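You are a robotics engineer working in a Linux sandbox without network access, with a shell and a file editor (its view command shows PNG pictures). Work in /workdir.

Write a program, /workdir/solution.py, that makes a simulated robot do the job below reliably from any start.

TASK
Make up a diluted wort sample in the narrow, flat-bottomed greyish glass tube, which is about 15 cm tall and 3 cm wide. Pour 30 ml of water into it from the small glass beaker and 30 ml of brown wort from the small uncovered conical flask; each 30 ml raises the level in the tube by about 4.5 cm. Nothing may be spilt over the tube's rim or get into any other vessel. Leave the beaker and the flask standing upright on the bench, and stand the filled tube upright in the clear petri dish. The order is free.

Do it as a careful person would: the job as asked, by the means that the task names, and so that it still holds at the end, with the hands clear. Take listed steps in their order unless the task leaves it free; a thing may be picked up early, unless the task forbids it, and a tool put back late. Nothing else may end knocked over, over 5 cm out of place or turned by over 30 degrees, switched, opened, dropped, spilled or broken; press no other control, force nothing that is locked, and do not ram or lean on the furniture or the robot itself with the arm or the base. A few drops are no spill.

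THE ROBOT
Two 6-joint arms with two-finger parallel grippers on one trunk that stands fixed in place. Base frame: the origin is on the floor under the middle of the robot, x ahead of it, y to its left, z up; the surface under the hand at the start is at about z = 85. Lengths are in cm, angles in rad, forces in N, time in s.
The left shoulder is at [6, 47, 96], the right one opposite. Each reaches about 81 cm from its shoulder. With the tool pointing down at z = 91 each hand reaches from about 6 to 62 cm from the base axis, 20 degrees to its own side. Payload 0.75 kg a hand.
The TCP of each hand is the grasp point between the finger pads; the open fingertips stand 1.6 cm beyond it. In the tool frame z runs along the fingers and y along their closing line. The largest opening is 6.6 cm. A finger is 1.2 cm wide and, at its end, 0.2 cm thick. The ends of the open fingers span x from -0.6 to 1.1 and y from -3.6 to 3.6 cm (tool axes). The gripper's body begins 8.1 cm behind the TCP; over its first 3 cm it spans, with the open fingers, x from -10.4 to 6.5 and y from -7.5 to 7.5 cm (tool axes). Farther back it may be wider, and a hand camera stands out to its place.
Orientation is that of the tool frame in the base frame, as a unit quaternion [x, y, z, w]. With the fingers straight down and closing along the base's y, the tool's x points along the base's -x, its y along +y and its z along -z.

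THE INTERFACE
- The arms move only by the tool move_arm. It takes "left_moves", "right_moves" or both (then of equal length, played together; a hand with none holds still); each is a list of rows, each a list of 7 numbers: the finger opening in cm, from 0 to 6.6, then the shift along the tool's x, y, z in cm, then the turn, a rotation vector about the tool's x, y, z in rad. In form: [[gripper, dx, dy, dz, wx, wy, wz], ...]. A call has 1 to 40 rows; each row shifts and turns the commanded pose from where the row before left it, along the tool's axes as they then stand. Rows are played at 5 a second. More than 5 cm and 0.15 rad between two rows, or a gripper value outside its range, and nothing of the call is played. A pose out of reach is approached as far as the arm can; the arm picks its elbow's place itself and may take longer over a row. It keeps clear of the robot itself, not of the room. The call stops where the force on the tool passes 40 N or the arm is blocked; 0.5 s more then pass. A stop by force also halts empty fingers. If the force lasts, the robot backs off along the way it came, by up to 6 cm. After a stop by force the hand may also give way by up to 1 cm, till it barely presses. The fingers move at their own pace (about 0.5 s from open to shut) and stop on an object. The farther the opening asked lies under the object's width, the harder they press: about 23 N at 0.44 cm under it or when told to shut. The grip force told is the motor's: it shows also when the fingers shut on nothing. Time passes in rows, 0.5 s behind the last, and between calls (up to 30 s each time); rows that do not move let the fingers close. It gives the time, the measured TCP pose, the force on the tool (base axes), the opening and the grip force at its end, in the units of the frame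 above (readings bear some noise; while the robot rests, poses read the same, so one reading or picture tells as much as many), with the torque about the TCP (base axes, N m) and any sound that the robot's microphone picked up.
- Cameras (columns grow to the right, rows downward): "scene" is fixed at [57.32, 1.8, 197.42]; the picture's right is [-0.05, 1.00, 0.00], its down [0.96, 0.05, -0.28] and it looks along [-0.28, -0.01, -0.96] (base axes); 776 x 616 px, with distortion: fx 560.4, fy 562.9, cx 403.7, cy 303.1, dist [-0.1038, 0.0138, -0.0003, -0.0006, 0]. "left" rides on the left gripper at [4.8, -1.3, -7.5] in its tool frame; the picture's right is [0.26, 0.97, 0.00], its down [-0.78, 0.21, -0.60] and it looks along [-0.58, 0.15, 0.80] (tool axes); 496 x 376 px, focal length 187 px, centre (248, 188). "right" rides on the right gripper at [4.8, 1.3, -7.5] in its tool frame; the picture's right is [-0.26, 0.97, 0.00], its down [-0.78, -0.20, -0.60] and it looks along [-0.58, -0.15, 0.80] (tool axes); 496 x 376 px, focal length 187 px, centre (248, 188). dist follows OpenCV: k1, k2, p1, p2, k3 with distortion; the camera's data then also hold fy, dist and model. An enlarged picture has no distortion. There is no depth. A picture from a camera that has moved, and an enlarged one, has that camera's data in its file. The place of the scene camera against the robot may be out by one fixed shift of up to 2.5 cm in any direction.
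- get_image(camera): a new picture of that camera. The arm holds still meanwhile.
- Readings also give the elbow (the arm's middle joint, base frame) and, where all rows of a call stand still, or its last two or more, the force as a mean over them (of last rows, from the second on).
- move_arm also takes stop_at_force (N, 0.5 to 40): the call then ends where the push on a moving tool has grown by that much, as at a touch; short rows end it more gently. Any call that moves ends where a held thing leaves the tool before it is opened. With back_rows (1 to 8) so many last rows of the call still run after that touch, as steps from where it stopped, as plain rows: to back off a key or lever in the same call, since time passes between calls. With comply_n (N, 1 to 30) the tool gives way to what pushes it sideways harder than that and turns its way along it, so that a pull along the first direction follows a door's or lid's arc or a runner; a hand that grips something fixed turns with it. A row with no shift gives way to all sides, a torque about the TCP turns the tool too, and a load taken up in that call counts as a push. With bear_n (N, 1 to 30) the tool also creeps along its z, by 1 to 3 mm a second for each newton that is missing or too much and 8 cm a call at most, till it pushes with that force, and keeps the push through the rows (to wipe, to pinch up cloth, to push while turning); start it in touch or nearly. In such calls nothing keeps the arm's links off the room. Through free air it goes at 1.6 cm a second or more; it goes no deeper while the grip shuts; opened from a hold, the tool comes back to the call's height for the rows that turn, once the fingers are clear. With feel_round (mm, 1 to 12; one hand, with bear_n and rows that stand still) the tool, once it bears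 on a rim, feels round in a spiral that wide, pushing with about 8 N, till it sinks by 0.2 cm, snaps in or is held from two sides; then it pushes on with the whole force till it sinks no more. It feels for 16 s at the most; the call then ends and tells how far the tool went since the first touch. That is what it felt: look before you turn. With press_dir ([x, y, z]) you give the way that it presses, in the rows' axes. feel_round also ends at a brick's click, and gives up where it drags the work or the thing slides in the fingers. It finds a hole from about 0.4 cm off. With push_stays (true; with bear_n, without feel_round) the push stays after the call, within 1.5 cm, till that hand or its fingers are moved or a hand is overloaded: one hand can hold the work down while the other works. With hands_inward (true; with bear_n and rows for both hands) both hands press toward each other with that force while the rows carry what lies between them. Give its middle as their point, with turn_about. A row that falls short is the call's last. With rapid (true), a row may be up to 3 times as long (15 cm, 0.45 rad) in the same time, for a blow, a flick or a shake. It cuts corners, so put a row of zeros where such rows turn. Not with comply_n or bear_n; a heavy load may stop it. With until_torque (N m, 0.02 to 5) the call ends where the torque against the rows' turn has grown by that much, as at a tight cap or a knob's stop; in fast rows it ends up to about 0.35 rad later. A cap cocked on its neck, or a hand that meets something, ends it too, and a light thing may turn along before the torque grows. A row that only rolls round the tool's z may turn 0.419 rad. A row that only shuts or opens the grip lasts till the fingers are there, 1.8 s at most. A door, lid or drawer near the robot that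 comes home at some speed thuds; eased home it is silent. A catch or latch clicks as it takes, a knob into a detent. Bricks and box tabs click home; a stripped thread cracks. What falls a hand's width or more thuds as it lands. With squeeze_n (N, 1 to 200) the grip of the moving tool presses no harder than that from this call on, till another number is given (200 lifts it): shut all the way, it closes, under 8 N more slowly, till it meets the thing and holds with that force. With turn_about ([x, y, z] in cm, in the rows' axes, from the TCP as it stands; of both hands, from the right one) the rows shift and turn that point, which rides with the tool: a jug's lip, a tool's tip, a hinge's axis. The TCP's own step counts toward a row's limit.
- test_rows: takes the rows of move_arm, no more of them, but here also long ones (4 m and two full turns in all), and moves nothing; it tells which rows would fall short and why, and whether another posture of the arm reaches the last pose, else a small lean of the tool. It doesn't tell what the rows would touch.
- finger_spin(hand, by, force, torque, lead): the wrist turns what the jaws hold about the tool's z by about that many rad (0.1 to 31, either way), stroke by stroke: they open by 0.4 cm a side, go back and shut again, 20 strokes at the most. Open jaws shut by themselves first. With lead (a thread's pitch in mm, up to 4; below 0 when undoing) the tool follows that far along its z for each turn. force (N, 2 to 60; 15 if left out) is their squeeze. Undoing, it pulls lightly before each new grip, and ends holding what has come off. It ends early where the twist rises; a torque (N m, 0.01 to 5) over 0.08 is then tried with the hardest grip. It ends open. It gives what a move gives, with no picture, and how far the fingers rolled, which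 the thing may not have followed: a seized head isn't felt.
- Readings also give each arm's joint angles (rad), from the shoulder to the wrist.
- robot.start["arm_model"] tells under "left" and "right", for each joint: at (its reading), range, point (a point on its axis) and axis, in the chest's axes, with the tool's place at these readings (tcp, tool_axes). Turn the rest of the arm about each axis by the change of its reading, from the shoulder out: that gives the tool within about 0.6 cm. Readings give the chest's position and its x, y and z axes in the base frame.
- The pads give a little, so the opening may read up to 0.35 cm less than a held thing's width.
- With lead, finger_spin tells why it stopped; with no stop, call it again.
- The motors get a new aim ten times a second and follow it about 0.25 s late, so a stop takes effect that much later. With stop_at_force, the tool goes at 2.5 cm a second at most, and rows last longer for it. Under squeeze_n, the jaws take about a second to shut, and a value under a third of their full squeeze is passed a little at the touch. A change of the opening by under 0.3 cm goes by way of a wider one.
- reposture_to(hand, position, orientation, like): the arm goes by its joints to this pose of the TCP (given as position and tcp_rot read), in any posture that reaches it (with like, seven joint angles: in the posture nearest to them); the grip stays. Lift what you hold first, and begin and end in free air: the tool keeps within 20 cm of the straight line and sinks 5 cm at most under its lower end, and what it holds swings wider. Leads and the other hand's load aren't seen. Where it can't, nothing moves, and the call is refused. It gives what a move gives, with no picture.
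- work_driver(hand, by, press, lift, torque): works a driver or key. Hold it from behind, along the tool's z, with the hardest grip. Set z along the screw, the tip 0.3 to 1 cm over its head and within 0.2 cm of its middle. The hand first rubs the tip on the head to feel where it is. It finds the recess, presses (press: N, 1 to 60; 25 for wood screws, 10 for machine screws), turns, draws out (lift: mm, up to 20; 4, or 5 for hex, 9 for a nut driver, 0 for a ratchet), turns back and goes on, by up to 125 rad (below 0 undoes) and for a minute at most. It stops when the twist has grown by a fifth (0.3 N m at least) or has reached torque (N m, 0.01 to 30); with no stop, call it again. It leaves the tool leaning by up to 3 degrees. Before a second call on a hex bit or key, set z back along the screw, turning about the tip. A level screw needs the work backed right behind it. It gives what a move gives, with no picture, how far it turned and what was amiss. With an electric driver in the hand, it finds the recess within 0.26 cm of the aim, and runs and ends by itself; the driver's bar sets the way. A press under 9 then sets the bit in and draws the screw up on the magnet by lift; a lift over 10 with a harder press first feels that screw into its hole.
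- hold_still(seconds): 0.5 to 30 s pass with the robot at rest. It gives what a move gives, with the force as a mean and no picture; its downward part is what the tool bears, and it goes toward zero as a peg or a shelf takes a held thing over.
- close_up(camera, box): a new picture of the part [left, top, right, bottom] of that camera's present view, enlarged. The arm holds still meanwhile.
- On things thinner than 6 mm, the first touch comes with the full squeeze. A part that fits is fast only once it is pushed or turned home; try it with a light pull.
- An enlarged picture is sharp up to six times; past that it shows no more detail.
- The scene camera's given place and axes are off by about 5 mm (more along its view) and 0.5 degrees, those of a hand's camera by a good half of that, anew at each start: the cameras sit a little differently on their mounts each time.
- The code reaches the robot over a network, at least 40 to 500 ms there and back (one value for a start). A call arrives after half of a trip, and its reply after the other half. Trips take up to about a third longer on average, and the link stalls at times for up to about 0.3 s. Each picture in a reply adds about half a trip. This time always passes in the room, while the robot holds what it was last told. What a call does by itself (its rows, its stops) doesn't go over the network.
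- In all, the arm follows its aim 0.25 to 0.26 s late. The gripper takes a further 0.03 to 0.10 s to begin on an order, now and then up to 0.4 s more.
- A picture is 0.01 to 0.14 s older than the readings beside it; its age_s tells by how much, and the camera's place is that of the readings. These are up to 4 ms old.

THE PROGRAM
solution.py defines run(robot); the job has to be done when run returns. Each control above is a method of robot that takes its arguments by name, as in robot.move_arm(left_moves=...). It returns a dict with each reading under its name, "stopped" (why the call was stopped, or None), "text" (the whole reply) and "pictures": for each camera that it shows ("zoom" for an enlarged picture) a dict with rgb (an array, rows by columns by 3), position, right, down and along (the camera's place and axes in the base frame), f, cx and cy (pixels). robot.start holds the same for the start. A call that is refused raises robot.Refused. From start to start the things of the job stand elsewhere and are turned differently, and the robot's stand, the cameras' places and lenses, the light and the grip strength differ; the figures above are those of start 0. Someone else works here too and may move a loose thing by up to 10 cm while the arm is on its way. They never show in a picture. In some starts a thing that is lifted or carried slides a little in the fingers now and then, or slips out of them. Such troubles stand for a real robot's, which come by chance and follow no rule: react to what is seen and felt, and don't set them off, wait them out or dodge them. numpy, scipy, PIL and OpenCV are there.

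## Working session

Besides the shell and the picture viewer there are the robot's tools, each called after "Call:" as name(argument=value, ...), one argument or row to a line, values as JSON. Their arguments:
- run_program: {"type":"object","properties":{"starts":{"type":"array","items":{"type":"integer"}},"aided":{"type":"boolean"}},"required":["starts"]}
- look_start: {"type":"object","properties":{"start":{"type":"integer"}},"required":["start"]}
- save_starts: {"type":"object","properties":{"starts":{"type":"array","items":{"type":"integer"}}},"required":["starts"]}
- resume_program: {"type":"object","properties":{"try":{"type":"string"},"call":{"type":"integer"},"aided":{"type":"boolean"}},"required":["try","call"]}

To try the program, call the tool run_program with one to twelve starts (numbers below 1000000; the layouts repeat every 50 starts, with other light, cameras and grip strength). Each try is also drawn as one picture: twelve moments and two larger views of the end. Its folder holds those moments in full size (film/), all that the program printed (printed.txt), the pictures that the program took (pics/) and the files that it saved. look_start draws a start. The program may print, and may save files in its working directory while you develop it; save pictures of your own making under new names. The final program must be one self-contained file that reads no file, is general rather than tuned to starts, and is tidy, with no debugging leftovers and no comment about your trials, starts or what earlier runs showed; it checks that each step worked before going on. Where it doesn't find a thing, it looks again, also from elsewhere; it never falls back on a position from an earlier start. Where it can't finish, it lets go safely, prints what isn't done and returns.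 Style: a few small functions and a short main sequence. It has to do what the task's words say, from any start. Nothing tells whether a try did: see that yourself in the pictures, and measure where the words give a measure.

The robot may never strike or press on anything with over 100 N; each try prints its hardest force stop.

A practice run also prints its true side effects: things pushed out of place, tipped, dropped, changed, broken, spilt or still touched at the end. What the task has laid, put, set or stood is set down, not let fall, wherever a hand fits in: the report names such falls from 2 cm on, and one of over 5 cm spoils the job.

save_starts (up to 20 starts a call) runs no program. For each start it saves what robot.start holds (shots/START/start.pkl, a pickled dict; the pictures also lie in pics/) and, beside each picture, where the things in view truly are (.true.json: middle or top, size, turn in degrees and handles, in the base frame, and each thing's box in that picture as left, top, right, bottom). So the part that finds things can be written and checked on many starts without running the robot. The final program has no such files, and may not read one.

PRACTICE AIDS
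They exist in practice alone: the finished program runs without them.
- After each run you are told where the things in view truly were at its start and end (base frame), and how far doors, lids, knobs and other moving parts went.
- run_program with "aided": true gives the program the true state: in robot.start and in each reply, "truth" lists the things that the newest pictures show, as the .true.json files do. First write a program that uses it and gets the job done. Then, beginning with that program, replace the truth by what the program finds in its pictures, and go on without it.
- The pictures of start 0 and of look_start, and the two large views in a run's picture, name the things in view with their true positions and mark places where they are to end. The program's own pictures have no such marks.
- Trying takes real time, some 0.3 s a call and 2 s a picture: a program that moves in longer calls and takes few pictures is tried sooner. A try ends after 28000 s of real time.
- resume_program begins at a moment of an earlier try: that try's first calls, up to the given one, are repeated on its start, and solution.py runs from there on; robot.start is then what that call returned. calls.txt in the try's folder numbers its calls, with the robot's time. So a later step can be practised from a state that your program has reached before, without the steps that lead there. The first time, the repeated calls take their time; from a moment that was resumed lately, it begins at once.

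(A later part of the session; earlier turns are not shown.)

View /workdir/m.png

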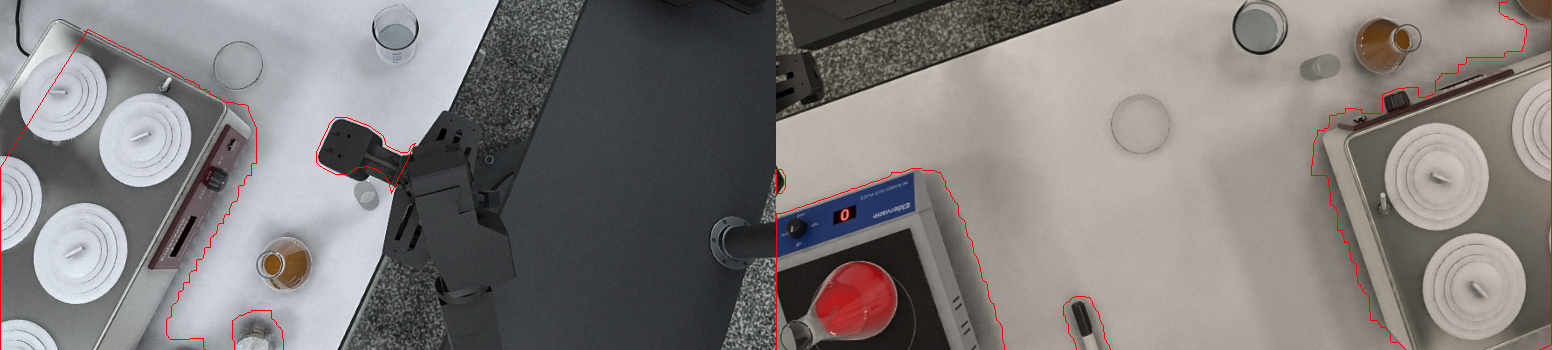

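Call:
run_program(
  starts=[10,28,17,2,56,59],
  aided=true,
)

```text
start 10: the program ran to its end; ended at 762 s after 356 calls; force stops 0; side effects: none; picture: runs/019_start10/film.png
truly, at the start (base frame, cm): small beaker middle [50.8, 4.0, 89.8], turned 169.0 degrees; comparison tube middle [53.0, 17.6, 92.5], turned 15.0 degrees; culture bench top [60.0, -25.0, 85.0], turned -180.0 degrees; small wort flask middle [44.0, 36.4, 92.1], turned 24.0 degrees; petri dish middle [70.0, 10.1, 85.7], turned 176.0 degrees; paper cover middle [52.2, 58.0, 101.0], turned -177.0 degrees; paper cover middle [44.3, 47.3, 89.3], turned 180.0 degrees; hot plate dial middle [49.4, -58.5, 93.1], turned to 0.0 degrees (shut 0.0, open 270.0); paper cover middle [40.5, 74.6, 101.3], turned -177.0 degrees; thin glass rod middle [61.9, -50.8, 109.2], turned 180.0 degrees; indicator flask middle [61.4, -51.0, 104.5], turned 180.0 degrees; paper cover middle [52.1, 69.5, 100.9], turned -155.0 degrees; large wort flask middle [52.2, 58.0, 93.8], turned -177.0 degrees; large wort flask middle [40.5, 74.6, 93.8], turned -177.0 degrees; large water flask middle [52.1, 69.5, 93.8], turned -155.0 degrees; bath temperature dial middle [59.7, 27.4, 94.9], turned to 0.0 degrees (shut 0.0, open 300.0)
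truly, at the end (base frame, cm): small beaker middle [43.6, 11.2, 89.8], turned -172.0 degrees; comparison tube middle [53.0, 17.6, 92.5], turned 15.0 degrees; culture bench top [60.0, -25.0, 85.0], turned -180.0 degrees; small wort flask middle [44.4, 35.9, 92.1], turned 26.0 degrees; petri dish middle [70.0, 10.1, 85.7], turned 176.0 degrees
truly, parts that move: hot plate dial turns from 0 (shut) to 270 (open) degrees: 0 at the start, 0 to 0 on the way, 0 at the end; bath temperature dial turns from 0 (shut) to 300 (open) degrees: 0 at the start, 0 to 0 on the way, 0 at the end; bath power button slides from 0 (shut) to 2 (open) mm: -0 at the start, -0 to -0 on the way, -0 at the end; third bench drawer slides from 0 (shut) to 360 (open) mm: 0 at the start, 0 to 0 on the way, 0 at the end; second bench drawer slides from 0 (shut) to 360 (open) mm: 30 at the start, 30 to 30 on the way, 30 at the end
Mishap: the level in the tube cannot be read
Mishap: the level in the tube cannot be read
Mishap: the level in the tube cannot be read
Mishap: the level in the tube cannot be read
Not done: pouring the water, standing the tube in the dish

start 28: the program ran to its end; ended at 668 s after 374 calls; force stops 0; side effects: none; picture: runs/019_start28/film.png
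truly, at the start (base frame, cm): small beaker middle [32.5, -13.5, 89.8], turned 130.0 degrees; comparison tube middle [51.5, 14.8, 92.5], turned 168.0 degrees; culture bench top [55.0, -35.0, 85.0], turned 180.0 degrees; small wort flask middle [45.1, 25.3, 92.1], turned 180.0 degrees; petri dish middle [64.5, -2.0, 85.7], turned -56.0 degrees; paper cover middle [47.2, 48.0, 101.0], turned -177.0 degrees; paper cover middle [35.5, 64.6, 101.3], turned -177.0 degrees; paper cover middle [47.1, 59.5, 100.9], turned -156.0 degrees; paper cover middle [39.3, 37.3, 89.3], turned 180.0 degrees; large wort flask middle [47.2, 48.0, 93.8], turned -177.0 degrees; large wort flask middle [35.5, 64.6, 93.8], turned -177.0 degrees; large water flask middle [47.1, 59.5, 93.8], turned -156.0 degrees; paper cover middle [47.4, 72.5, 100.9], turned -157.0 degrees; bath lid middle [64.8, 52.1, 104.4], turned -160.0 degrees; bath ring middle [64.8, 52.1, 103.2], turned 180.0 degrees; bath lid middle [64.8, 34.5, 104.4], turned -126.0 degrees
truly, at the end (base frame, cm): small beaker middle [34.3, -14.3, 89.8], turned 135.0 degrees; comparison tube middle [45.6, -10.6, 92.5], turned 124.0 degrees; culture bench top [55.0, -35.0, 85.0], turned 180.0 degrees; small wort flask middle [45.5, 25.2, 92.1], turned 177.0 degrees; petri dish middle [64.5, -2.0, 85.7], turned -56.0 degrees; paper cover middle [39.3, 37.3, 89.3], turned 180.0 degrees; paper cover middle [47.2, 48.0, 101.0], turned -177.0 degrees
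truly, parts that move: bath power button slides from 0 (shut) to 2 (open) mm: -0 at the start, -0 to -0 on the way, -0 at the end; bath temperature dial turns from 0 (shut) to 300 (open) degrees: 0 at the start, 0 to 0 on the way, 0 at the end; second bench drawer slides from 0 (shut) to 360 (open) mm: 30 at the start, 30 to 30 on the way, 30 at the end
Mishap: the level in the tube cannot be read
Mishap: the level in the tube cannot be read
Mishap: the level in the tube cannot be read
Mishap: the level in the tube cannot be read
Not done: pouring the water, standing the tube in the dish

start 17: the program ran to its end; ended at 706 s after 385 calls; force stops 0; side effects: none; picture: runs/019_start17/film.png
truly, at the start (base frame, cm): small beaker middle [39.1, 8.0, 89.8], turned 0.0 degrees; comparison tube middle [47.1, 14.2, 92.5], turned -28.0 degrees; culture bench top [55.0, -30.0, 85.0], turned -180.0 degrees; small wort flask middle [47.2, 25.5, 92.1], turned -65.0 degrees; petri dish middle [46.4, -12.5, 85.7], turned -103.0 degrees; paper cover middle [47.2, 53.0, 101.0], turned -177.0 degrees; paper cover middle [35.5, 69.6, 101.3], turned -177.0 degrees; paper cover middle [39.3, 42.3, 89.3], turned 180.0 degrees; paper cover middle [47.1, 64.5, 100.9], turned -155.0 degrees; thin glass rod middle [56.9, -55.8, 109.2], turned 180.0 degrees; large wort flask middle [47.2, 53.0, 93.8], turned -177.0 degrees; indicator flask middle [56.4, -56.0, 104.5], turned 180.0 degrees; hot plate dial middle [44.4, -63.5, 93.1], turned to 0.0 degrees (shut 0.0, open 270.0); large wort flask middle [35.5, 69.6, 93.8], turned -177.0 degrees; large water flask middle [47.1, 64.5, 93.8], turned -155.0 degrees; bath lid middle [64.8, 39.5, 104.4], turned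 -126.0 degrees
truly, at the end (base frame, cm): small beaker middle [37.5, 6.5, 89.8], turned -24.0 degrees; comparison tube middle [46.1, -13.5, 92.9], turned -70.0 degrees; culture bench top [55.0, -30.0, 85.0], turned -180.0 degrees; small wort flask middle [47.5, 25.0, 92.1], turned -60.0 degrees; petri dish middle [46.4, -12.5, 85.7], turned -103.0 degrees; paper cover middle [39.3, 42.3, 89.3], turned 180.0 degrees
truly, parts that move: hot plate dial turns from 0 (shut) to 270 (open) degrees: 0 at the start, 0 to 0 on the way, 0 at the end; bath power button slides from 0 (shut) to 2 (open) mm: -0 at the start, -0 to -0 on the way, -0 at the end; bath temperature dial turns from 0 (shut) to 300 (open) degrees: 0 at the start, 0 to 0 on the way, 0 at the end; second bench drawer slides from 0 (shut) to 360 (open) mm: 30 at the start, 30 to 30 on the way, 30 at the end; third bench drawer slides from 0 (shut) to 360 (open) mm: 0 at the start, 0 to 0 on the way, 0 at the end
Mishap: the beaker slipped from the fingers
Mishap: the level in the tube cannot be read
Done: the tube stands in the dish, filled to 10.4 cm.

start 2: the program ran to its end; ended at 685 s after 341 calls; force stops 0; side effects: none; picture: runs/019_start2/film.png
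truly, at the start (base frame, cm): small beaker middle [37.9, 3.0, 89.8], turned 160.0 degrees; comparison tube middle [40.7, 20.2, 92.5], turned -129.0 degrees; culture bench top [55.0, -30.0, 85.0], turned -180.0 degrees; small wort flask middle [48.6, 40.3, 92.1], turned -89.0 degrees; petri dish middle [53.9, 3.2, 85.7], turned -132.0 degrees; paper cover middle [47.2, 53.0, 101.0], turned -177.0 degrees; paper cover middle [35.5, 69.6, 101.3], turned -177.0 degrees; paper cover middle [39.3, 42.3, 89.3], turned 180.0 degrees; paper cover middle [47.1, 64.5, 100.9], turned -155.0 degrees; thin glass rod middle [56.9, -55.8, 109.2], turned 180.0 degrees; large wort flask middle [47.2, 53.0, 93.8], turned -177.0 degrees; indicator flask middle [56.4, -56.0, 104.5], turned 180.0 degrees; hot plate dial middle [44.4, -63.5, 93.1], turned to 0.0 degrees (shut 0.0, open 270.0); large wort flask middle [35.5, 69.6, 93.8], turned -177.0 degrees; large water flask middle [47.1, 64.5, 93.8], turned -155.0 degrees; bath lid middle [64.8, 39.5, 104.4], turned -126.0 degrees
truly, at the end (base frame, cm): small beaker middle [40.8, 9.0, 89.8], turned -155.0 degrees; comparison tube middle [40.7, 20.2, 92.5], turned -129.0 degrees; culture bench top [55.0, -30.0, 85.0], turned -180.0 degrees; small wort flask middle [49.5, 39.8, 92.1], turned -90.0 degrees; petri dish middle [53.9, 3.2, 85.7], turned -132.0 degrees; paper cover middle [39.3, 42.3, 89.3], turned 180.0 degrees
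truly, parts that move: hot plate dial turns from 0 (shut) to 270 (open) degrees: 0 at the start, 0 to 0 on the way, 0 at the end; bath power button slides from 0 (shut) to 2 (open) mm: -0 at the start, -0 to -0 on the way, -0 at the end; bath temperature dial turns from 0 (shut) to 300 (open) degrees: 0 at the start, 0 to 0 on the way, 0 at the end; second bench drawer slides from 0 (shut) to 360 (open) mm: 30 at the start, 30 to 30 on the way, 30 at the end
Mishap: the level in the tube cannot be read
Mishap: the level in the tube cannot be read
Mishap: the level in the tube cannot be read
Mishap: the level in the tube cannot be read
Not done: pouring the water, standing the tube in the dish

start 56: the program ran to its end; ended at 652 s after 346 calls; force stops 1, the hardest at 40 N; side effects: flask is still touched; picture: runs/019_start56/film.png
truly, at the start (base frame, cm): small beaker middle [35.1, -6.0, 89.8], turned -151.0 degrees; comparison tube middle [51.0, 2.7, 92.5], turned -19.0 degrees; culture bench top [55.0, -40.0, 85.0], turned -180.0 degrees; small wort flask middle [44.1, 13.5, 92.1], turned -92.0 degrees; petri dish middle [65.6, -15.3, 85.7], turned 163.0 degrees; paper cover middle [35.5, 59.6, 101.3], turned -177.0 degrees; paper cover middle [47.2, 43.0, 101.0], turned -177.0 degrees; paper cover middle [47.1, 54.5, 100.9], turned -155.0 degrees; large wort flask middle [35.5, 59.6, 93.8], turned -177.0 degrees; paper cover middle [47.4, 67.5, 100.9], turned -157.0 degrees; large wort flask middle [47.2, 43.0, 93.8], turned -177.0 degrees; large water flask middle [47.1, 54.5, 93.8], turned -155.0 degrees; paper cover middle [39.3, 32.3, 89.3], turned 180.0 degrees; large water flask middle [47.4, 67.5, 93.8], turned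 -157.0 degrees; bath lid middle [64.8, 47.1, 104.4], turned -160.0 degrees; bath ring middle [64.8, 47.1, 103.2], turned -180.0 degrees
truly, at the end (base frame, cm): small beaker middle [35.1, -6.0, 89.8], turned -151.0 degrees; comparison tube middle [46.5, -9.7, 92.5], turned 29.0 degrees; culture bench top [55.0, -40.0, 85.0], turned -180.0 degrees; small wort flask middle [45.5, 19.1, 92.6], turned -78.0 degrees; petri dish middle [65.6, -15.3, 85.7], turned 163.0 degrees; bath temperature dial middle [54.7, 12.4, 94.9], turned to 0.0 degrees (shut 0.0, open 300.0); bath power button middle [55.4, 6.7, 95.2], slid to -0.0 (shut 0.0, open 0.2); paper cover middle [39.3, 32.3, 89.3], turned 180.0 degrees; bath ring middle [64.8, 11.9, 103.2], turned -180.0 degrees; bath lid middle [64.8, 11.9, 104.4], turned -132.0 degrees; bath ring middle [64.8, 29.5, 103.2], turned -180.0 degrees; bath lid middle [64.8, 29.5, 104.4], turned -126.0 degrees; paper cover middle [47.2, 43.0, 101.0], turned -177.0 degrees; large wort flask middle [47.2, 43.0, 93.8], turned -177.0 degrees; water bath middle [71.7, 29.5, 97.2], turned -180.0 degrees; bath ring middle [64.8, 47.1, 103.2], turned -180.0 degrees
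truly, parts that move: bath temperature dial turns from 0 (shut) to 300 (open) degrees: 0 at the start, 0 to 0 on the way, 0 at the end; bath power button slides from 0 (shut) to 2 (open) mm: -0 at the start, -0 to -0 on the way, -0 at the end; second bench drawer slides from 0 (shut) to 360 (open) mm: 30 at the start, 30 to 30 on the way, 30 at the end
Mishap: too little has come from the flask
Mishap: the grip on the flask missed
Mishap: the grip on the flask missed
Mishap: row 1 steps farther than a row can; nothing moved
Not done: pouring the wort, pouring the water, standing the tube in the dish

start 59: the program ran to its end; ended at 448 s after 195 calls; force stops 2, the hardest at 40 N; side effects: flask tipped; flask is still touched; picture: runs/019_start59/film.png
truly, at the start (base frame, cm): small beaker middle [36.6, -8.6, 89.8], turned -150.0 degrees; comparison tube middle [51.5, 7.0, 92.5], turned 124.0 degrees; culture bench top [55.0, -35.0, 85.0], turned -180.0 degrees; small wort flask middle [46.9, 20.7, 92.1], turned -84.0 degrees; petri dish middle [54.4, -15.8, 85.7], turned -63.0 degrees; paper cover middle [47.2, 48.0, 101.0], turned -177.0 degrees; paper cover middle [35.5, 64.6, 101.3], turned -177.0 degrees; paper cover middle [47.1, 59.5, 100.9], turned -155.0 degrees; paper cover middle [39.3, 37.3, 89.3], turned 180.0 degrees; large wort flask middle [47.2, 48.0, 93.8], turned -177.0 degrees; thin glass rod middle [56.9, -60.8, 109.2], turned 180.0 degrees; large wort flask middle [35.5, 64.6, 93.8], turned -177.0 degrees; large water flask middle [47.1, 59.5, 93.8], turned -155.0 degrees; indicator flask middle [56.4, -61.0, 104.5], turned 180.0 degrees; paper cover middle [47.4, 72.5, 100.9], turned -157.0 degrees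; hot plate dial middle [44.4, -68.5, 93.1], turned to 0.0 degrees (shut 0.0, open 270.0)
truly, at the end (base frame, cm): small beaker middle [36.6, -8.6, 89.8], turned -150.0 degrees; comparison tube middle [35.1, -19.6, 92.5], turned 130.0 degrees; culture bench top [55.0, -35.0, 85.0], turned -180.0 degrees; small wort flask middle [12.2, 29.9, 117.6], turned -166.0 degrees; petri dish middle [54.4, -15.8, 85.7], turned -63.0 degrees; paper cover middle [39.3, 37.3, 89.3], turned 180.0 degrees; paper cover middle [47.2, 48.0, 101.0], turned -177.0 degrees
truly, parts that move: hot plate dial turns from 0 (shut) to 270 (open) degrees: 0 at the start, 0 to 0 on the way, 0 at the end; bath temperature dial turns from 0 (shut) to 300 (open) degrees: 0 at the start, 0 to 0 on the way, 0 at the end; bath power button slides from 0 (shut) to 2 (open) mm: -0 at the start, -0 to -0 on the way, -0 at the end; second bench drawer slides from 0 (shut) to 360 (open) mm: 30 at the start, 30 to 30 on the way, 30 at the end
Mishap: stopped in row 4 (left hand): the force on the tool passed its limit at 40 N (the readings are from after the stop); the commanded pose is now the measured one
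Mishap: the grip on the flask missed
Mishap: the grip on the flask missed
Mishap: the grip on the flask missed
Not done: pouring the wort, pouring the water, standing the tube in the dish
```

```bash
cd /workdir && ls && cat main.py
```

```text
__pycache__
c1.py
c2.py
cam.py
camerr.py
cl.py
cl2.py
dev_solution.py
e1.py
ed.py
exp1.py
fr.py
fr2.py
g1.py
g10.py
g11.py
g12.py
g13.py
g14.py
g2.py
g3.py
g4.py
g5.py
g6.py
g7.py
g8.py
g9.py
h1.py
h2.py
h3.py
h4.py
harness.py
j1.py
j2.py
lg.sh
lib.py
lv.sh
m.png
m0.png
m1.png
m2.png
m3.png
main.py
main_v1.py
main_v2.py
main_v3.py
main_v4.py
main_v5.py
mont.py
mv.py
o1.txt
o2.txt
off.py
offall.sh
ov.py
per.py
pics
rec.py
runs
s1.py
s2.py
s3.py
shots
show.py
solution.py
st1.pkl
st2.pkl
start0
strip.py
sw.py
t1.py
t2.py
t3.py
t4.py
t5.py
t6.py
t7.py
t8.py
tab.py
walls.pkl
walls2.pkl
"""Make up a diluted wort sample in the glass tube and stand it in the petri dish.

The arms are first calibrated against the scene camera. The tube is then stood where
both arms reach it. One hand pours while the other hand's camera watches lip and level.
The wort goes in first, so that its colour shows the level of both pours.

Lengths are in cm and angles in rad; poses are 4 x 4 matrices and pixels complex numbers.
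A *stance* is [x, y, z, heading, tilt] of a vessel's lip; a *route* is a list of stances.
"""
from dataclasses import dataclass
from functools import cached_property

import cv2
import numpy as np
from numpy import pi, radians
from numpy.linalg import inv, norm
from scipy.interpolate import interp1d
from scipy.optimize import least_squares
from scipy.spatial.transform import Rotation

BENCH = 85.0
CLUTTER_TOP = BENCH + 21        # unknown things on the bench are taken to be this high
LIFT = 17.0                     # a carried vessel passes over the other glassware
PORTION = 4.5                   # 30 ml raise the level in the tube by this much
SHORTFALL = 0.35                # a pour that is short by more than this is topped up
TUBE_FLOOR = 0.3                # thickness of its glass bottom
FLOW_LAG = 3.0                  # seconds by which the level follows the tilt
FALL = 0.85                     # height of a pouring lip over the tube's mouth
THROW = 0.45                    # how far a stream moves on between lip and mouth
SCALE = np.arange(-1, 14, 0.05)                             # heights at which the tube's wall is read

UPPER_ARM, FOREARM, WRIST = 30.59, 30.0, 19.97
JOINT_RANGE = np.array([[-2.0, -1.2, 0.2, -2.95, 0.15, -2.95], [2.0, 1.4, 2.8, 2.95, 2.2, 2.95]])
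FRICTION = radians([0.12, 0.95, 0.42, 0.3, 0.22, 0.25])     # each joint trails its command by this much
SAG = radians([0, 0.9, 0, 0, 0, 0])
FINGER = np.array([[x, y, z] for xs, thick, z in (((-0.12, 0.82), 0.05, 1.6), ((-2.0, 1.8), 2.2, -3.4))
                   for x in xs for y in (3.25, 3.3 + thick)])
HAND = np.array([[x, s * y, z, r] for x, y, z, r in (                     # balls: x, y, z, radius
    (0.3, 3.5, 1.0, 0.7), (0.2, 3.9, -2, 1.3), (0.4, 4.0, -5, 2.0), (0.4, 5.0, -9, 3.1))
    for s in (1, -1)] + [[0.4, 0, -9, 3.1], [4.3, 0, -9, 2.8], [-8, 0, -9, 3.6],
                         [0, 0, -14, 4], [0, 0, -20, 4]])
UP = np.array([0.0, 0.0, 1.0])
rng = np.random.default_rng(0)


class Mishap(Exception):
    """A step did not work; it is undone and tried again."""


@dataclass(eq=False)
class Glass:
    """A round glass thing: its shape, how it is held and poured, and where it was last seen."""
    name: str
    profile: tuple              # (radius, height) from foot to rim
    rings: tuple                # the circles that show from above
    grip_at: tuple = (0, 0)     # (radius, height) of the grasp point
    grip_width: tuple = (0, 0)  # range of the opening when it is held
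    pitch: tuple = (0, 0)       # range of the fingers' slope
    yaw: float = pi / 2         # angle between the fingers and the way that it pours
    reach: float = 0            # how far from its shoulder an arm handles it with ease
    lip: float = 0              # radius of the point that it pours over
    onset: float = 0            # tilt at which it is expected to begin to pour
    gain: float = 0             # rise of the level in the tube per rad of further tilt
    foot: np.ndarray = None
    spout: float = None
    doubted: np.ndarray = None  # a place where it could not be seen with the hand over it

    @property
    def radius(self):
        return max(r for r, _ in self.profile)

    @property
    def height(self):
        return self.profile[-1][1]


# ---------------------------------------------------------------- geometry

def vec(*parts):
    return np.stack(np.broadcast_arrays(*parts), -1).astype(float)


def unit(v):
    return v / (norm(v, axis=-1, keepdims=True) + 1e-9)


def wrap(angle):
    return (angle + pi) % (2 * pi) - pi


def polar(radius, angle, height=0):
    return vec(radius * np.cos(angle), radius * np.sin(angle), height)


def circle(radius, height, n=16):
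    return polar(radius, np.arange(n) * 2 * pi / n, height)


def pose(position=(0, 0, 0), a=0, b=0, c=0, axes="ZYZ"):
    """Pose from a position and three Euler angles; arrays give arrays of poses."""
    angles = vec(a, b, c)
    shape = angles.shape[:-1]
    T = np.tile(np.eye(4), np.broadcast_shapes(np.shape(position)[:-1], shape) + (1, 1))
    T[..., :3, :3] = Rotation.from_euler(axes, angles.reshape(-1, 3)).as_matrix().reshape(shape + (3, 3))
    T[..., :3, 3] = position
    return T


def nudge(x, pivot):
    """A small shift x[:3] and turn x[3:] about a pivot."""
    return pose(x[..., :3] + pivot, x[..., 3], x[..., 4], x[..., 5], "XYZ") @ pose(-pivot)


def lip_pose(stance):
    return pose(stance[..., :3], stance[..., 3], stance[..., 4])


def placed(T, points):
    return points[..., :3] @ np.swapaxes(T[..., :3, :3], -1, -2) + T[..., None, :3, 3]


def blend(a, b, n):
    """n steps from a to b that start and end gently."""
    t = np.arange(1, n + 1)[:, None] / n
    return a + (b - a) * t * t * (3 - 2 * t)


def maximise(score, low, high, n=1500, rounds=7):
    """Random search that narrows in on its best samples. Gives the best one and its score."""
    low, high = np.asarray(low, float), np.asarray(high, float)
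    x = rng.uniform(low, high, (n, len(low)))
    for i in range(rounds):
        scores = score(x)
        best = x[np.argsort(-scores)[:15]]
        spread = (high - low) * 0.1 * 0.65 ** i
        x = np.r_[best, np.clip(rng.normal(np.repeat(best, 15, 0), spread), low, high)]
    return best[0], scores.max()


def comfort(margins):
    """0 where all margins are 1 or more, and the lower the tighter they are."""
    return -(np.minimum(np.subtract(margins, 1), 0) ** 2).sum(0)


def sight_gap(eye, targets, centres, radii):
    """By how much the lines of sight from eye to the targets miss a set of balls."""
    ray = (targets - eye)[..., :, None, :]
    to = (centres - eye)[..., None, :, :]
    t = np.clip((to * ray).sum(-1) / (ray * ray).sum(-1), 0, 1)
    return (norm(to - t[..., None] * ray, axis=-1) - radii).min((-1, -2))


# ---------------------------------------------------------------- pictures

def lookup(image, pixels):
    rows, columns = image.shape[:2]
    return image[np.clip(pixels.imag, 0, rows - 1).astype(int), np.clip(pixels.real, 0, columns - 1).astype(int)]


def framed(image):
    """The image with a border of zeros, which is what lookup then gives outside it."""
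    return np.pad(image[1:-1, 1:-1], 1)


def fill_hull(image, pixels):
    corners = (16 * vec(pixels.real, pixels.imag)).astype(np.int32)
    return cv2.fillConvexPoly(image, cv2.convexHull(corners), 1, shift=4)


class Picture:
    def __init__(self, data, correction):
        self.rgb, self.data = data["rgb"], data
        camera = pose(data["position"])
        camera[:3, :3] = np.c_[data["right"], data["down"], data["along"]]
        camera = correction @ camera
        self.eye, self.axes = camera[:3, 3], camera[:3, :3]
        self._edges = {}

    def pixels(self, points):
        x, y, z = np.moveaxis((points - self.eye) @ self.axes, -1, 0)
        x, y, d = x / np.maximum(z, 0.1), y / np.maximum(z, 0.1), self.data
        k1, k2 = d.get("dist", (0, 0))[:2]
        r2 = x * x + y * y
        bend = 1 + r2 * (k1 + k2 * r2)
        return d["cx"] + d["f"] * x * bend + 1j * (d["cy"] + d.get("fy", d["f"]) * y * bend)

    def scale(self, point):
        """Pixels per cm at a point."""
        return self.data["f"] / ((point - self.eye) @ self.axes[:, 2])

    def read(self, image, points):
        return lookup(image, self.pixels(points))

    def gradient(self, blur):
        grey = cv2.GaussianBlur(np.log(self.rgb.mean(2, dtype=np.float32) + 30), (0, 0), blur)
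        return (cv2.Scharr(grey, -1, 1, 0) + 1j * cv2.Scharr(grey, -1, 0, 1)) / 32

    def edges(self, blur):
        """Doubled edge directions, of length near 1 on any edge that stands out of the grain."""
        if blur not in self._edges:
            g = self.gradient(0.8)
            e = -g * g / (abs(g) ** 2 + (3 * np.percentile(abs(g), 30) + 0.002) ** 2)
            e = cv2.GaussianBlur(e.real, (0, 0), blur) + 1j * cv2.GaussianBlur(e.imag, (0, 0), blur)
            self._edges[blur] = framed(e)
        return self._edges[blur]

    @cached_property
    def bench(self):
        """Mask of the bare bench: the largest bright region without edges."""
        grey = cv2.cvtColor(self.rgb, cv2.COLOR_RGB2GRAY)
        plain = (abs(self.gradient(1.2)) < 0.016) & (grey > 0.8 * cv2.threshold(grey, 0, 1, cv2.THRESH_OTSU)[0])
        plain = cv2.morphologyEx(plain.astype(np.uint8), cv2.MORPH_OPEN, np.ones((7, 7)))
        labels = cv2.connectedComponents(plain, connectivity=4)[1]
        return (labels == np.bincount(labels.ravel(), plain.ravel()).argmax()).astype(np.uint8)

    @cached_property
    def tint(self):
        """Log colour relative to the bench's."""
        colour = np.log(cv2.GaussianBlur(self.rgb.astype(np.float32), (0, 0), 1) + 10)
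        return colour - np.median(colour[self.bench > 0], 0)

    @cached_property
    def black(self):
        """1 where the picture is as dark as the robot."""
        value = self.rgb.max(2)
        return np.clip(2.5 - 4 * (value / max(np.percentile(value, 90), 1)), 0, 1).astype(np.float32)

    @cached_property
    def shown(self):
        """0 where the robot is in the way."""
        robot = cv2.morphologyEx(self.black.round(), cv2.MORPH_OPEN, np.ones((21, 21)))
        return framed(1 - cv2.dilate(robot, np.ones((9, 9))))


def contours(rings, walls, foot, axis, eye, n):
    """Circles and side outlines of a round thing as seen from eye, for many feet and axes."""
    foot, axis = foot[..., None, :], axis[..., None, :]
    rise = ((eye - foot) * axis).sum(-1, keepdims=True)
    out = eye - foot - rise * axis
    u, v = unit(out), np.cross(axis, unit(out))
    t = np.linspace(0, 1, n + 1)[:, None]
    curves = [(r, h, 2 * pi * t) for r, h in rings]
    for (r0, h0), (r1, h1) in zip(walls, walls[1:]):
        if h1 - h0 > 2:
            r = r0 + (r1 - r0) * (rise - h0) / (h1 - h0)
            graze = np.arccos(np.clip(r / norm(out, axis=-1, keepdims=True), -1, 1))
            curves += [(r0 + (r1 - r0) * t[::3], h0 + (h1 - h0) * t[::3], a) for a in (graze, -graze)]
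    return [foot + h * axis + r * (np.cos(a) * u + np.sin(a) * v) for r, h, a in curves]


def agreement(picture, curves, blur, masked=False):
    """How well curves in space follow the picture's edges: about 0 by chance, 1 at best."""
    total = seen = whole = 0
    for curve in curves:
        pixels = picture.pixels(curve)
        along, pixels = pixels[..., 2:] - pixels[..., :-2], pixels[..., 1:-1]
        length = abs(along) + 1e-6
        shown = lookup(picture.shown, pixels) if masked else 1
        total += (shown * (lookup(picture.edges(blur), pixels) * np.conj(along ** 2)).real / length).sum(-1)
        seen += (shown * length).sum(-1)
        whole += length.sum(-1)
    return total / np.maximum(seen, 0.5 * whole)


def standing_match(picture, glass, feet, blur, n=60, masked=False):
    walls = glass.profile if glass.name == "tube" or picture.eye[2] < BENCH + 50 else ()
    return agreement(picture, contours(glass.rings, walls, feet, UP, picture.eye, n), blur, masked)


def likely_feet(picture, glass, others):
    """The three places on the bench where a wide picture looks most like the thing."""
    feet = vec(*np.mgrid[22:82:0.3, -60:80:0.3], BENCH).reshape(-1, 3)
    near_bench = cv2.dilate(picture.bench, np.ones((71, 71)))
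    feet = feet[picture.read(framed(near_bench), feet) > 0]
    for other in others:
        feet = feet[norm(feet - other.foot, axis=1) > other.radius + glass.radius - 1]

    def share(mask, radius, height):
        return picture.read(mask, feet[:, None] + circle(radius, height, 12)).mean(1)

    red, green, blue = np.moveaxis(picture.tint, -1, 0)
    warm = red - blue
    if glass.name == "flask":
        colour = share((warm > 0.3) & (green - blue > 0.12), 2.8, 3) - share(warm > 0.3, 5.2, 2)
    elif glass.name == "beaker":
        colour = share((warm < -0.04) & (warm > -0.3) & (green > -0.7), 1.8, 2.5)
    elif glass.name == "tube":
        colour = share((warm > -0.1) & (green < -0.1) & (green > -0.9), 1.0, 7)
    else:
        colour = share((abs(warm) < 0.1) & (green > -0.35), 3.2, 0)
    free = np.minimum(share(picture.bench, glass.radius + 2.5, glass.height / 2), 0.6)
    scores = standing_match(picture, glass, feet, 1.0, 24) + 0.5 * (colour + free)
    for _ in range(3):
        if scores.max(initial=0) > 0.7:
            foot = feet[scores.argmax()]
            scores[norm(feet - foot, axis=1) < 3] = 0
            yield foot


def fit_standing(picture, glass, near, depth=0.0):
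    """The foot and the score of the best match for the thing standing upright near that place."""
    reach = (1.5 + depth, 1.5 + depth, depth)
    foot, score = maximise(lambda feet: standing_match(picture, glass, feet, 2.0, masked=True),
                           near - reach, near + reach, 4000)
    log("fit", glass.name, foot, round(score, 2))
    return foot, score


def fit_held(pictures, glass, body):
    """The true pose of a vessel that is held at about the pose body."""
    pivot = vec(-glass.grip_at[0], 0, glass.grip_at[1])
    reach = np.array([0.8, 1.5, 1.5, 0.3, 0.1, 0])

    def match(x, blur):
        T = body @ nudge(x, pivot)
        views = [agreement(picture, contours((glass.profile[0], glass.rings[-1]), glass.profile, T[:, :3, 3],
                                             T[:, :3, 2], picture.eye, 48), blur) for picture in pictures]
        return np.mean(views, 0) * (1 - 0.1 * ((x[:, :5] / reach[:5]) ** 2).sum(1))

    rough, _ = maximise(lambda x: match(x, 5.0), -reach, reach, 4000)
    near, far = (maximise(lambda x: match(x, 2.0), x0 - reach / 3, x0 + reach / 3) for x0 in (0 * rough, rough))
    x, score = far if far[1] > 1.25 * near[1] else near
    log("heldfit", x[:3], np.degrees(x[3:5]), round(float(near[1]), 2), round(float(far[1]), 2))
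    return body @ nudge(x, pivot) if score > 0.22 else body


def beaker_rim(spout, angles):
    """Points of the beaker's rim, at angles from its spout."""
    return polar(3.8 + 0.48 * np.exp(-(angles / 0.21) ** 2), spout + angles, 9.5)
< truncated lines 412-807 >
...gh = (glass.pitch[0], spout - leeway, -3.6, 4, 4), (glass.pitch[1], spout + leeway, 3.6, LIFT, LIFT)
    options = [(arm, yaw, *maximise(lambda x: merit(arm, yaw, x), low, high))
               for arm in lab.arms for yaw in (glass.yaw, -glass.yaw)]
    arm, yaw, x, score = max(options, key=lambda option: option[3])
    log("plan", glass.name, arm.name, int(np.sign(yaw)), x, round(score, 2), margins(arm, yaw, x[None])[:, 0])
    return Carrier(lab, arm, glass, *build(yaw, x), margins(arm, yaw, x[None]).min())


def handy_place(lab, glass, reaches):
    """A free place within each (arm, reach); the thing's present one if that is about as good."""
    def merit(feet):
        margins = [(lab.wide["scene"].read(lab.room, feet) - glass.radius - 1) / 3,
                   (lab.clearance(feet[:, None], glass.radius, [glass]) - 2) / 6,
                   (norm(feet - lab.dish.foot, axis=1) - glass.radius - 5.5) / 3]
        margins += [1 + (reach - arm.distance(feet)) / 8 for arm, reach in reaches]
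        return np.minimum(np.min(margins, 0), 1) + 0.1 * np.minimum(margins, 2).mean(0)

    foot, score = maximise(merit, (28, -30, BENCH), (55, 30, BENCH))
    log("station", glass.name, foot, round(score, 2), merit(glass.foot[None]))
    return glass.foot if merit(glass.foot[None])[0] > score - 0.25 else foot


def watching_pose(lab, arm, pourer):
    """A pose of the free hand whose camera sees the whole tube and the pouring lip from the side."""
    foot, heading = lab.tube.foot, pourer.route[-1][3]
    busy = placed(lip_pose(pourer.route[2:]) @ pourer.grasp, HAND).reshape(-1, 3)
    radii = np.tile(HAND[:, 3], len(pourer.route) - 2)

    def build(x):
        azimuth, distance, height, pitch = x.T
        lens = foot + polar(distance, heading + azimuth, height)
        return pose(lens, heading + azimuth + pi - 0.2 * arm.side, pi / 2 + pitch) @ pose(-arm.lens)

    def margins(x):
        tools = build(x)
        hand, lens = placed(tools, HAND), placed(tools, arm.lens[None])
        apart = (norm(hand[:, :, None] - busy, axis=-1) - HAND[:, 3:] - radii).min((1, 2))
        sight = sight_gap(lens, foot + np.outer(range(14), UP), busy[-2 * len(HAND):], radii[-2 * len(HAND):])
        ray = foot + (lens - foot) * np.linspace(0.15, 0.6, 8)[:, None]
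        return np.array([arm.ease(tools), (apart - 2) / 4, sight - 0.8, lab.clearance(hand, HAND[:, 3]) / 3,
                         lab.clearance(ray, 0, [lab.tube, lab.dish, pourer.glass]) / 2.5])

    def merit(x):
        return 2 * comfort(margins(x)) - norm((abs(x) - (1.0, 21, 30, 1.0)) * (0.6, 0.04, 0.04, 1), axis=1)

    x, score = maximise(merit, (-2, 18, 26, 0.8), (2, 28, 34, 1.15))
    log("watch", x, round(score, 2), margins(x[None])[:, 0])
    if margins(x[None]).min() < 0:
        raise Mishap("the free hand cannot watch the tube")
    return build(x)


# ---------------------------------------------------------------- handling

class Carrier:
    """An arm that takes a vessel along a route. Used in a with block, at whose end the vessel
    stands on the bench again and the arm is parked, whatever has happened."""

    def __init__(self, lab, arm, glass, grasp, route, margin):
        self.lab, self.arm, self.glass, self.grasp, self.route, self.margin = lab, arm, glass, grasp, route, margin
        self.stance, self.passed, self.holding = route[1], 1, False

    @property
    def tilt(self):
        return np.arccos((self.arm.tool @ inv(self.grasp))[2, 2])

    def move(self, stance, speed=10, rate=0.3):
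        change = stance - self.stance
        seconds = max(norm(change[:3]) / speed, norm(change[3:]) / rate)
        way, self.stance = blend(self.stance, stance, int(5 * seconds) + 2), stance
        try:
            self.arm.play(self.arm.joints(lip_pose(way) @ self.grasp))
        except Mishap:
            lip = self.arm.tool @ inv(self.grasp)
            self.stance = way[norm(lip_pose(way) - lip, axis=(1, 2)).argmin()]
            raise
        finally:
            lost = self.holding and self.arm.width < 0.12
            self.holding &= not lost
        if lost:
            raise Mishap(f"the {self.glass.name} slipped from the fingers")

    def go(self, index):
        """Along the route, forward or back, to the stance of that index."""
        while self.passed != index:
            following = self.passed + np.sign(index - self.passed)
            self.move(self.route[following])
            self.passed = following

    def hover(self, stance, height):
        self.move(stance + (0, 0, height, 0, 0))
        self.arm.settle()

    def tip(self, tilt, rate=0.3):
        """Tilt the vessel about its lip over the tube."""
        self.move(np.r_[self.route[-1, :4], tilt], 3, rate)

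    def tip_back(self):
        self.move(self.stance + (0, 0, 0.5, 0, -0.12))
        self.move(self.route[3])

    def measure(self, pictures):
        """See how the vessel sits in the fingers now, and move the hand to make up for it."""
        mark("held", self)
        tool, body = self.arm.tool, body_pose(self.glass)
        self.grasp = body @ inv(fit_held(pictures, self.glass, tool @ inv(self.grasp) @ body)) @ tool
        self.arm.play(blend(self.arm.goal, self.arm.joints(lip_pose(self.stance) @ self.grasp), 8))
        mark("measured", self)

    def take(self):
        arm, glass = self.arm, self.glass
        self.hover(self.route[0], 5)
        mark("hover", self)
        self.lab.check_place(glass, arm)
        self.move(self.route[0], 4)
        arm.settle()
        mark("before grip", self)
        arm.set_jaws(0, squeeze_n=6)
        arm.set_jaws(0, squeeze_n=200)
        mark("gripped", self)
        if not glass.grip_width[0] < arm.width < glass.grip_width[1]:
            raise Mishap(f"the grip on the {glass.name} missed")
        self.holding = True
        self.move(self.route[1], 7)
        mark("lifted", self)

    def set_down(self, stance):
        self.hover(stance, 2)
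        mark("held", self)
        self.move(stance - (0, 0, 0.5, 0, 0), 2)
        mark("down", self)
        self.holding = False
        self.arm.set_jaws(self.arm.width + 0.6, self.arm.width + 1.5, 6.6)
        mark("released", self)

    def __enter__(self):
        if self.margin < 0.1:
            raise Mishap(f"there is no free way to handle the {self.glass.name}")
        self.arm.swing(lip_pose(self.stance) @ self.grasp)
        return self

    def __exit__(self, *error):
        if self.holding:
            self.move(self.route[self.passed])
            self.go(1)
            self.set_down(self.route[0])
        self.arm.set_jaws(6.6)
        self.move(self.route[self.passed])
        self.arm.park()


class Gauge:
    """The free hand's camera, set to watch the tube from the side. It parks at the end of a with block."""

    def __init__(self, lab, pourer, find_level):
        self.lab, self.arm, self.find_level = lab, lab.other(pourer.arm), find_level
        self.post = watching_pose(lab, self.arm, pourer)
        self.shift, self.dry, self.zero = np.zeros(3), None, 0

    def view(self, point):
        picture = self.lab.zoom(self.arm.name, point, 10)
        picture.eye += self.shift
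        return picture

    def take_post(self):
        tube = self.lab.tube
        self.arm.swing(self.post)
        self.arm.rest()
        self.lab.look(self.arm.name)
        seen, score = fit_standing(self.view(tube.foot + 8 * UP), tube, tube.foot, 0.8)
        if score < 0.26:
            raise Mishap("the tube is not seen where it was")
        self.shift = tube.foot - seen

    def walls(self):
        """Log colour of the tube's far and near wall, a row for each height of SCALE."""
        foot = self.lab.tube.foot
        picture = self.view(foot + 8 * UP)
        away = np.arctan2(*(foot - picture.eye)[1::-1]) + np.linspace(-0.9, 0.9, 41)
        colour = np.log(cv2.GaussianBlur(picture.rgb.astype(np.float32), (0, 0), 1.5) + 10)
        return [picture.read(colour, foot + polar(radius, away, SCALE[:, None])) for radius in (1.45, -1.45)]

    def tare(self):
        """Note how the dry wall looks, and how the known level reads from here."""
        (far, near), top = self.walls(), min(self.lab.level, 11) + 1.3
        self.dry = np.where(SCALE[:, None, None] > top, far, np.median(far[abs(SCALE - top - 0.6) < 0.6], 0))
        self.zero = np.clip(self.find_level(far - self.dry, near, self.lab.level) - self.lab.level, -1, 1)

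    def read(self):
        far, near = self.walls()
        level = self.find_level(far - self.dry, near, self.lab.level) - self.zero
        mark("level %.2f" % (level + self.zero), self.hand, seen=self.lab.tube.foot - self.shift)
        return level

    def read_at_rest(self):
        """Stirred up, the liquid is too pale to show its level."""
        for _ in range(6):
            self.lab.state = self.lab.robot.hold_still(seconds=3)
            level = self.read()
            if level > self.lab.level - 1:
                return level
        raise Mishap("the level in the tube cannot be read")

    def __enter__(self):
        return self

    def __exit__(self, *error):
        self.arm.park()


def wort_level(change, near, last):
    """On the far wall, the top of what has turned brown, dark or glinting; drops cover too little to count."""
    light, warm, above = change.mean(2), change[..., 0] - change[..., 2], SCALE > min(last + 5, 12.5)
    light, warm = light - np.percentile(light[above], 55), warm - np.percentile(warm[above], 35)
    wet = ((warm > 0.04) | (light > 0.1) | (light < -0.2)).astype(np.uint8)
    cover = cv2.morphologyEx(wet, cv2.MORPH_CLOSE, np.ones((5, 1))).mean(1)
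    return max(SCALE[np.cumsum(cover - 0.75).argmax()] + 0.1, TUBE_FLOOR)


def mixture_level(change, near, last):
    """On the near wall, the top of the yellow column of diluted wort; without one, the level of plain wort."""
    level = wort_level(change, near, last)
    step = np.convolve(np.median(near[..., 1] - near[..., 2], 1), np.repeat([-1, 1], 12) / 12, "same")
    step *= (SCALE > last - 1) & (SCALE < 13)
    return SCALE[step.argmax()] + 0.05 if level > last / 2 and step.max() > 0.075 else level


# ---------------------------------------------------------------- the job

def stand(lab, glass, place, base=None):
    """Stand a vessel at a place, on the bench or on a base."""
    if norm(place - glass.foot) > 2.5:
        with plan(lab, glass, place) as hand:
            hand.take()
            hand.go(2)
            if base:
                lab.check_place(base, hand.arm)
            hand.set_down(hand.route[3])
        lab.survey()
    if norm((base.foot if base else place) - glass.foot) > 2.5:
        raise Mishap(f"the {glass.name} does not stand where it was put")


def fetch(lab, glass):
    """Bring a vessel to a free place within easy reach."""
    stand(lab, glass, handy_place(lab, glass, [(lab.nearer_arm(glass), glass.reach - 5)]))


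def arrange(lab):
    """Stand vessels and tube so that both arms can work at the tube."""
    vessels = (lab.flask, lab.beaker)
    for glass in vessels:
        if lab.nearer_arm(glass).distance(glass.foot) > glass.reach:
            fetch(lab, glass)
    reaches = [(arm, 76) for arm in lab.arms] + [(lab.nearer_arm(glass), glass.reach) for glass in vessels]
    stand(lab, lab.tube, handy_place(lab, lab.tube, reaches))


def trickle(hand, gauge, target):
    """Tilt on while watching the level, no farther than the missing liquid calls for."""
    lab, gain, history = hand.lab, hand.glass.gain, []
    level = lab.level
    while hand.stance[4] < hand.route[-1, 4]:
        level = max(level, gauge.read())
        history.append((lab.state["clock"], level, gain * hand.tilt))
        times, *courses = np.transpose(history)
        risen, under_way = (max(x[-1] - np.interp(times[-1] - FLOW_LAG, times, x), 0) for x in courses)
        if level + 0.5 * risen + 0.2 * under_way > target - 0.2:
            break
        hand.tip(hand.stance[4] + np.clip(target - level - under_way, 0.05, 0.6) / gain)


def dose(hand, gauge, target):
    """Tilt on by what brings most of the missing liquid, and let it run out."""
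    hand.tip(min(hand.stance[4] + (0.6 * (target - gauge.lab.level) + 0.8) / hand.glass.gain, hand.route[-1, 4]), 0.012)
    hand.lab.state = hand.lab.robot.hold_still(seconds=FLOW_LAG - 1)


def pour(lab, glass, let_flow, find_level):
    """Pour from a vessel, in as many goes as it takes to raise the level in the tube by one portion."""
    target = lab.targets.setdefault(glass, lab.level + PORTION)
    if lab.level > target - SHORTFALL:
        return
    if plan(lab, glass).margin < (0.15 if glass.spout is None else 0.5):
        fetch(lab, glass)
    with plan(lab, glass) as hand, Gauge(lab, hand, find_level) as gauge:
        gauge.hand = hand
        hand.take()
        hand.go(2)
        gauge.take_post()
        hand.go(3)
        hand.arm.settle()
        hand.arm.rest()
        middle = hand.stance[:3] - polar(4, hand.stance[3])
        hand.measure([gauge.view(middle), lab.zoom("scene", middle, 10)])
        gauge.tare()
        mark("level %.2f" % (lab.level + gauge.zero), hand, seen=lab.tube.foot - gauge.shift)
        tilt = glass.onset - 0.1
        for _ in range(8):
            hand.tip(tilt)
            hand.arm.settle()
            let_flow(hand, gauge, target)
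            tilt = hand.stance[4] - 0.4 / glass.gain
            hand.tip_back()
            lab.level = gauge.read_at_rest()
            mark("final level %.2f" % (lab.level + gauge.zero), hand, seen=lab.tube.foot - gauge.shift)
            if lab.level > target - SHORTFALL:
                break
        else:
            raise Mishap(f"too little has come from the {glass.name}")
    lab.survey()


def serve(lab):
    stand(lab, lab.tube, lab.dish.foot + 0.4 * UP, lab.dish)


def log(*a): pass
def mark(*a, **k): pass


def attempt(lab, step, *arguments):
    """Try a step till it has worked, with a fresh look at the bench after each mishap."""
    for tries in range(4):
        try:
            if tries:
                lab.survey()
            step(lab, *arguments)
            return True
        except (Mishap, lab.robot.Refused) as why:
            print("Mishap:", why)
            log("MISHAP", why)
    return False


def prepare(lab):
    for arm in lab.arms:
        arm.park()
    calibrate(lab)
    lab.survey()


def run(robot):
    lab = Lab(robot)
    steps = {"finding the glassware": (prepare,),
             "making room to pour": (arrange,),
             "pouring the wort": (pour, lab.flask, trickle, wort_level),
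             "pouring the water": (pour, lab.beaker, dose, mixture_level),
             "standing the tube in the dish": (serve,)}
    for done, step in enumerate(steps.values()):
        if not attempt(lab, *step):
            print("Not done:", ", ".join(list(steps)[done:]))
            return
    print(f"Done: the tube stands in the dish, filled to {lab.level:.1f} cm.")
```

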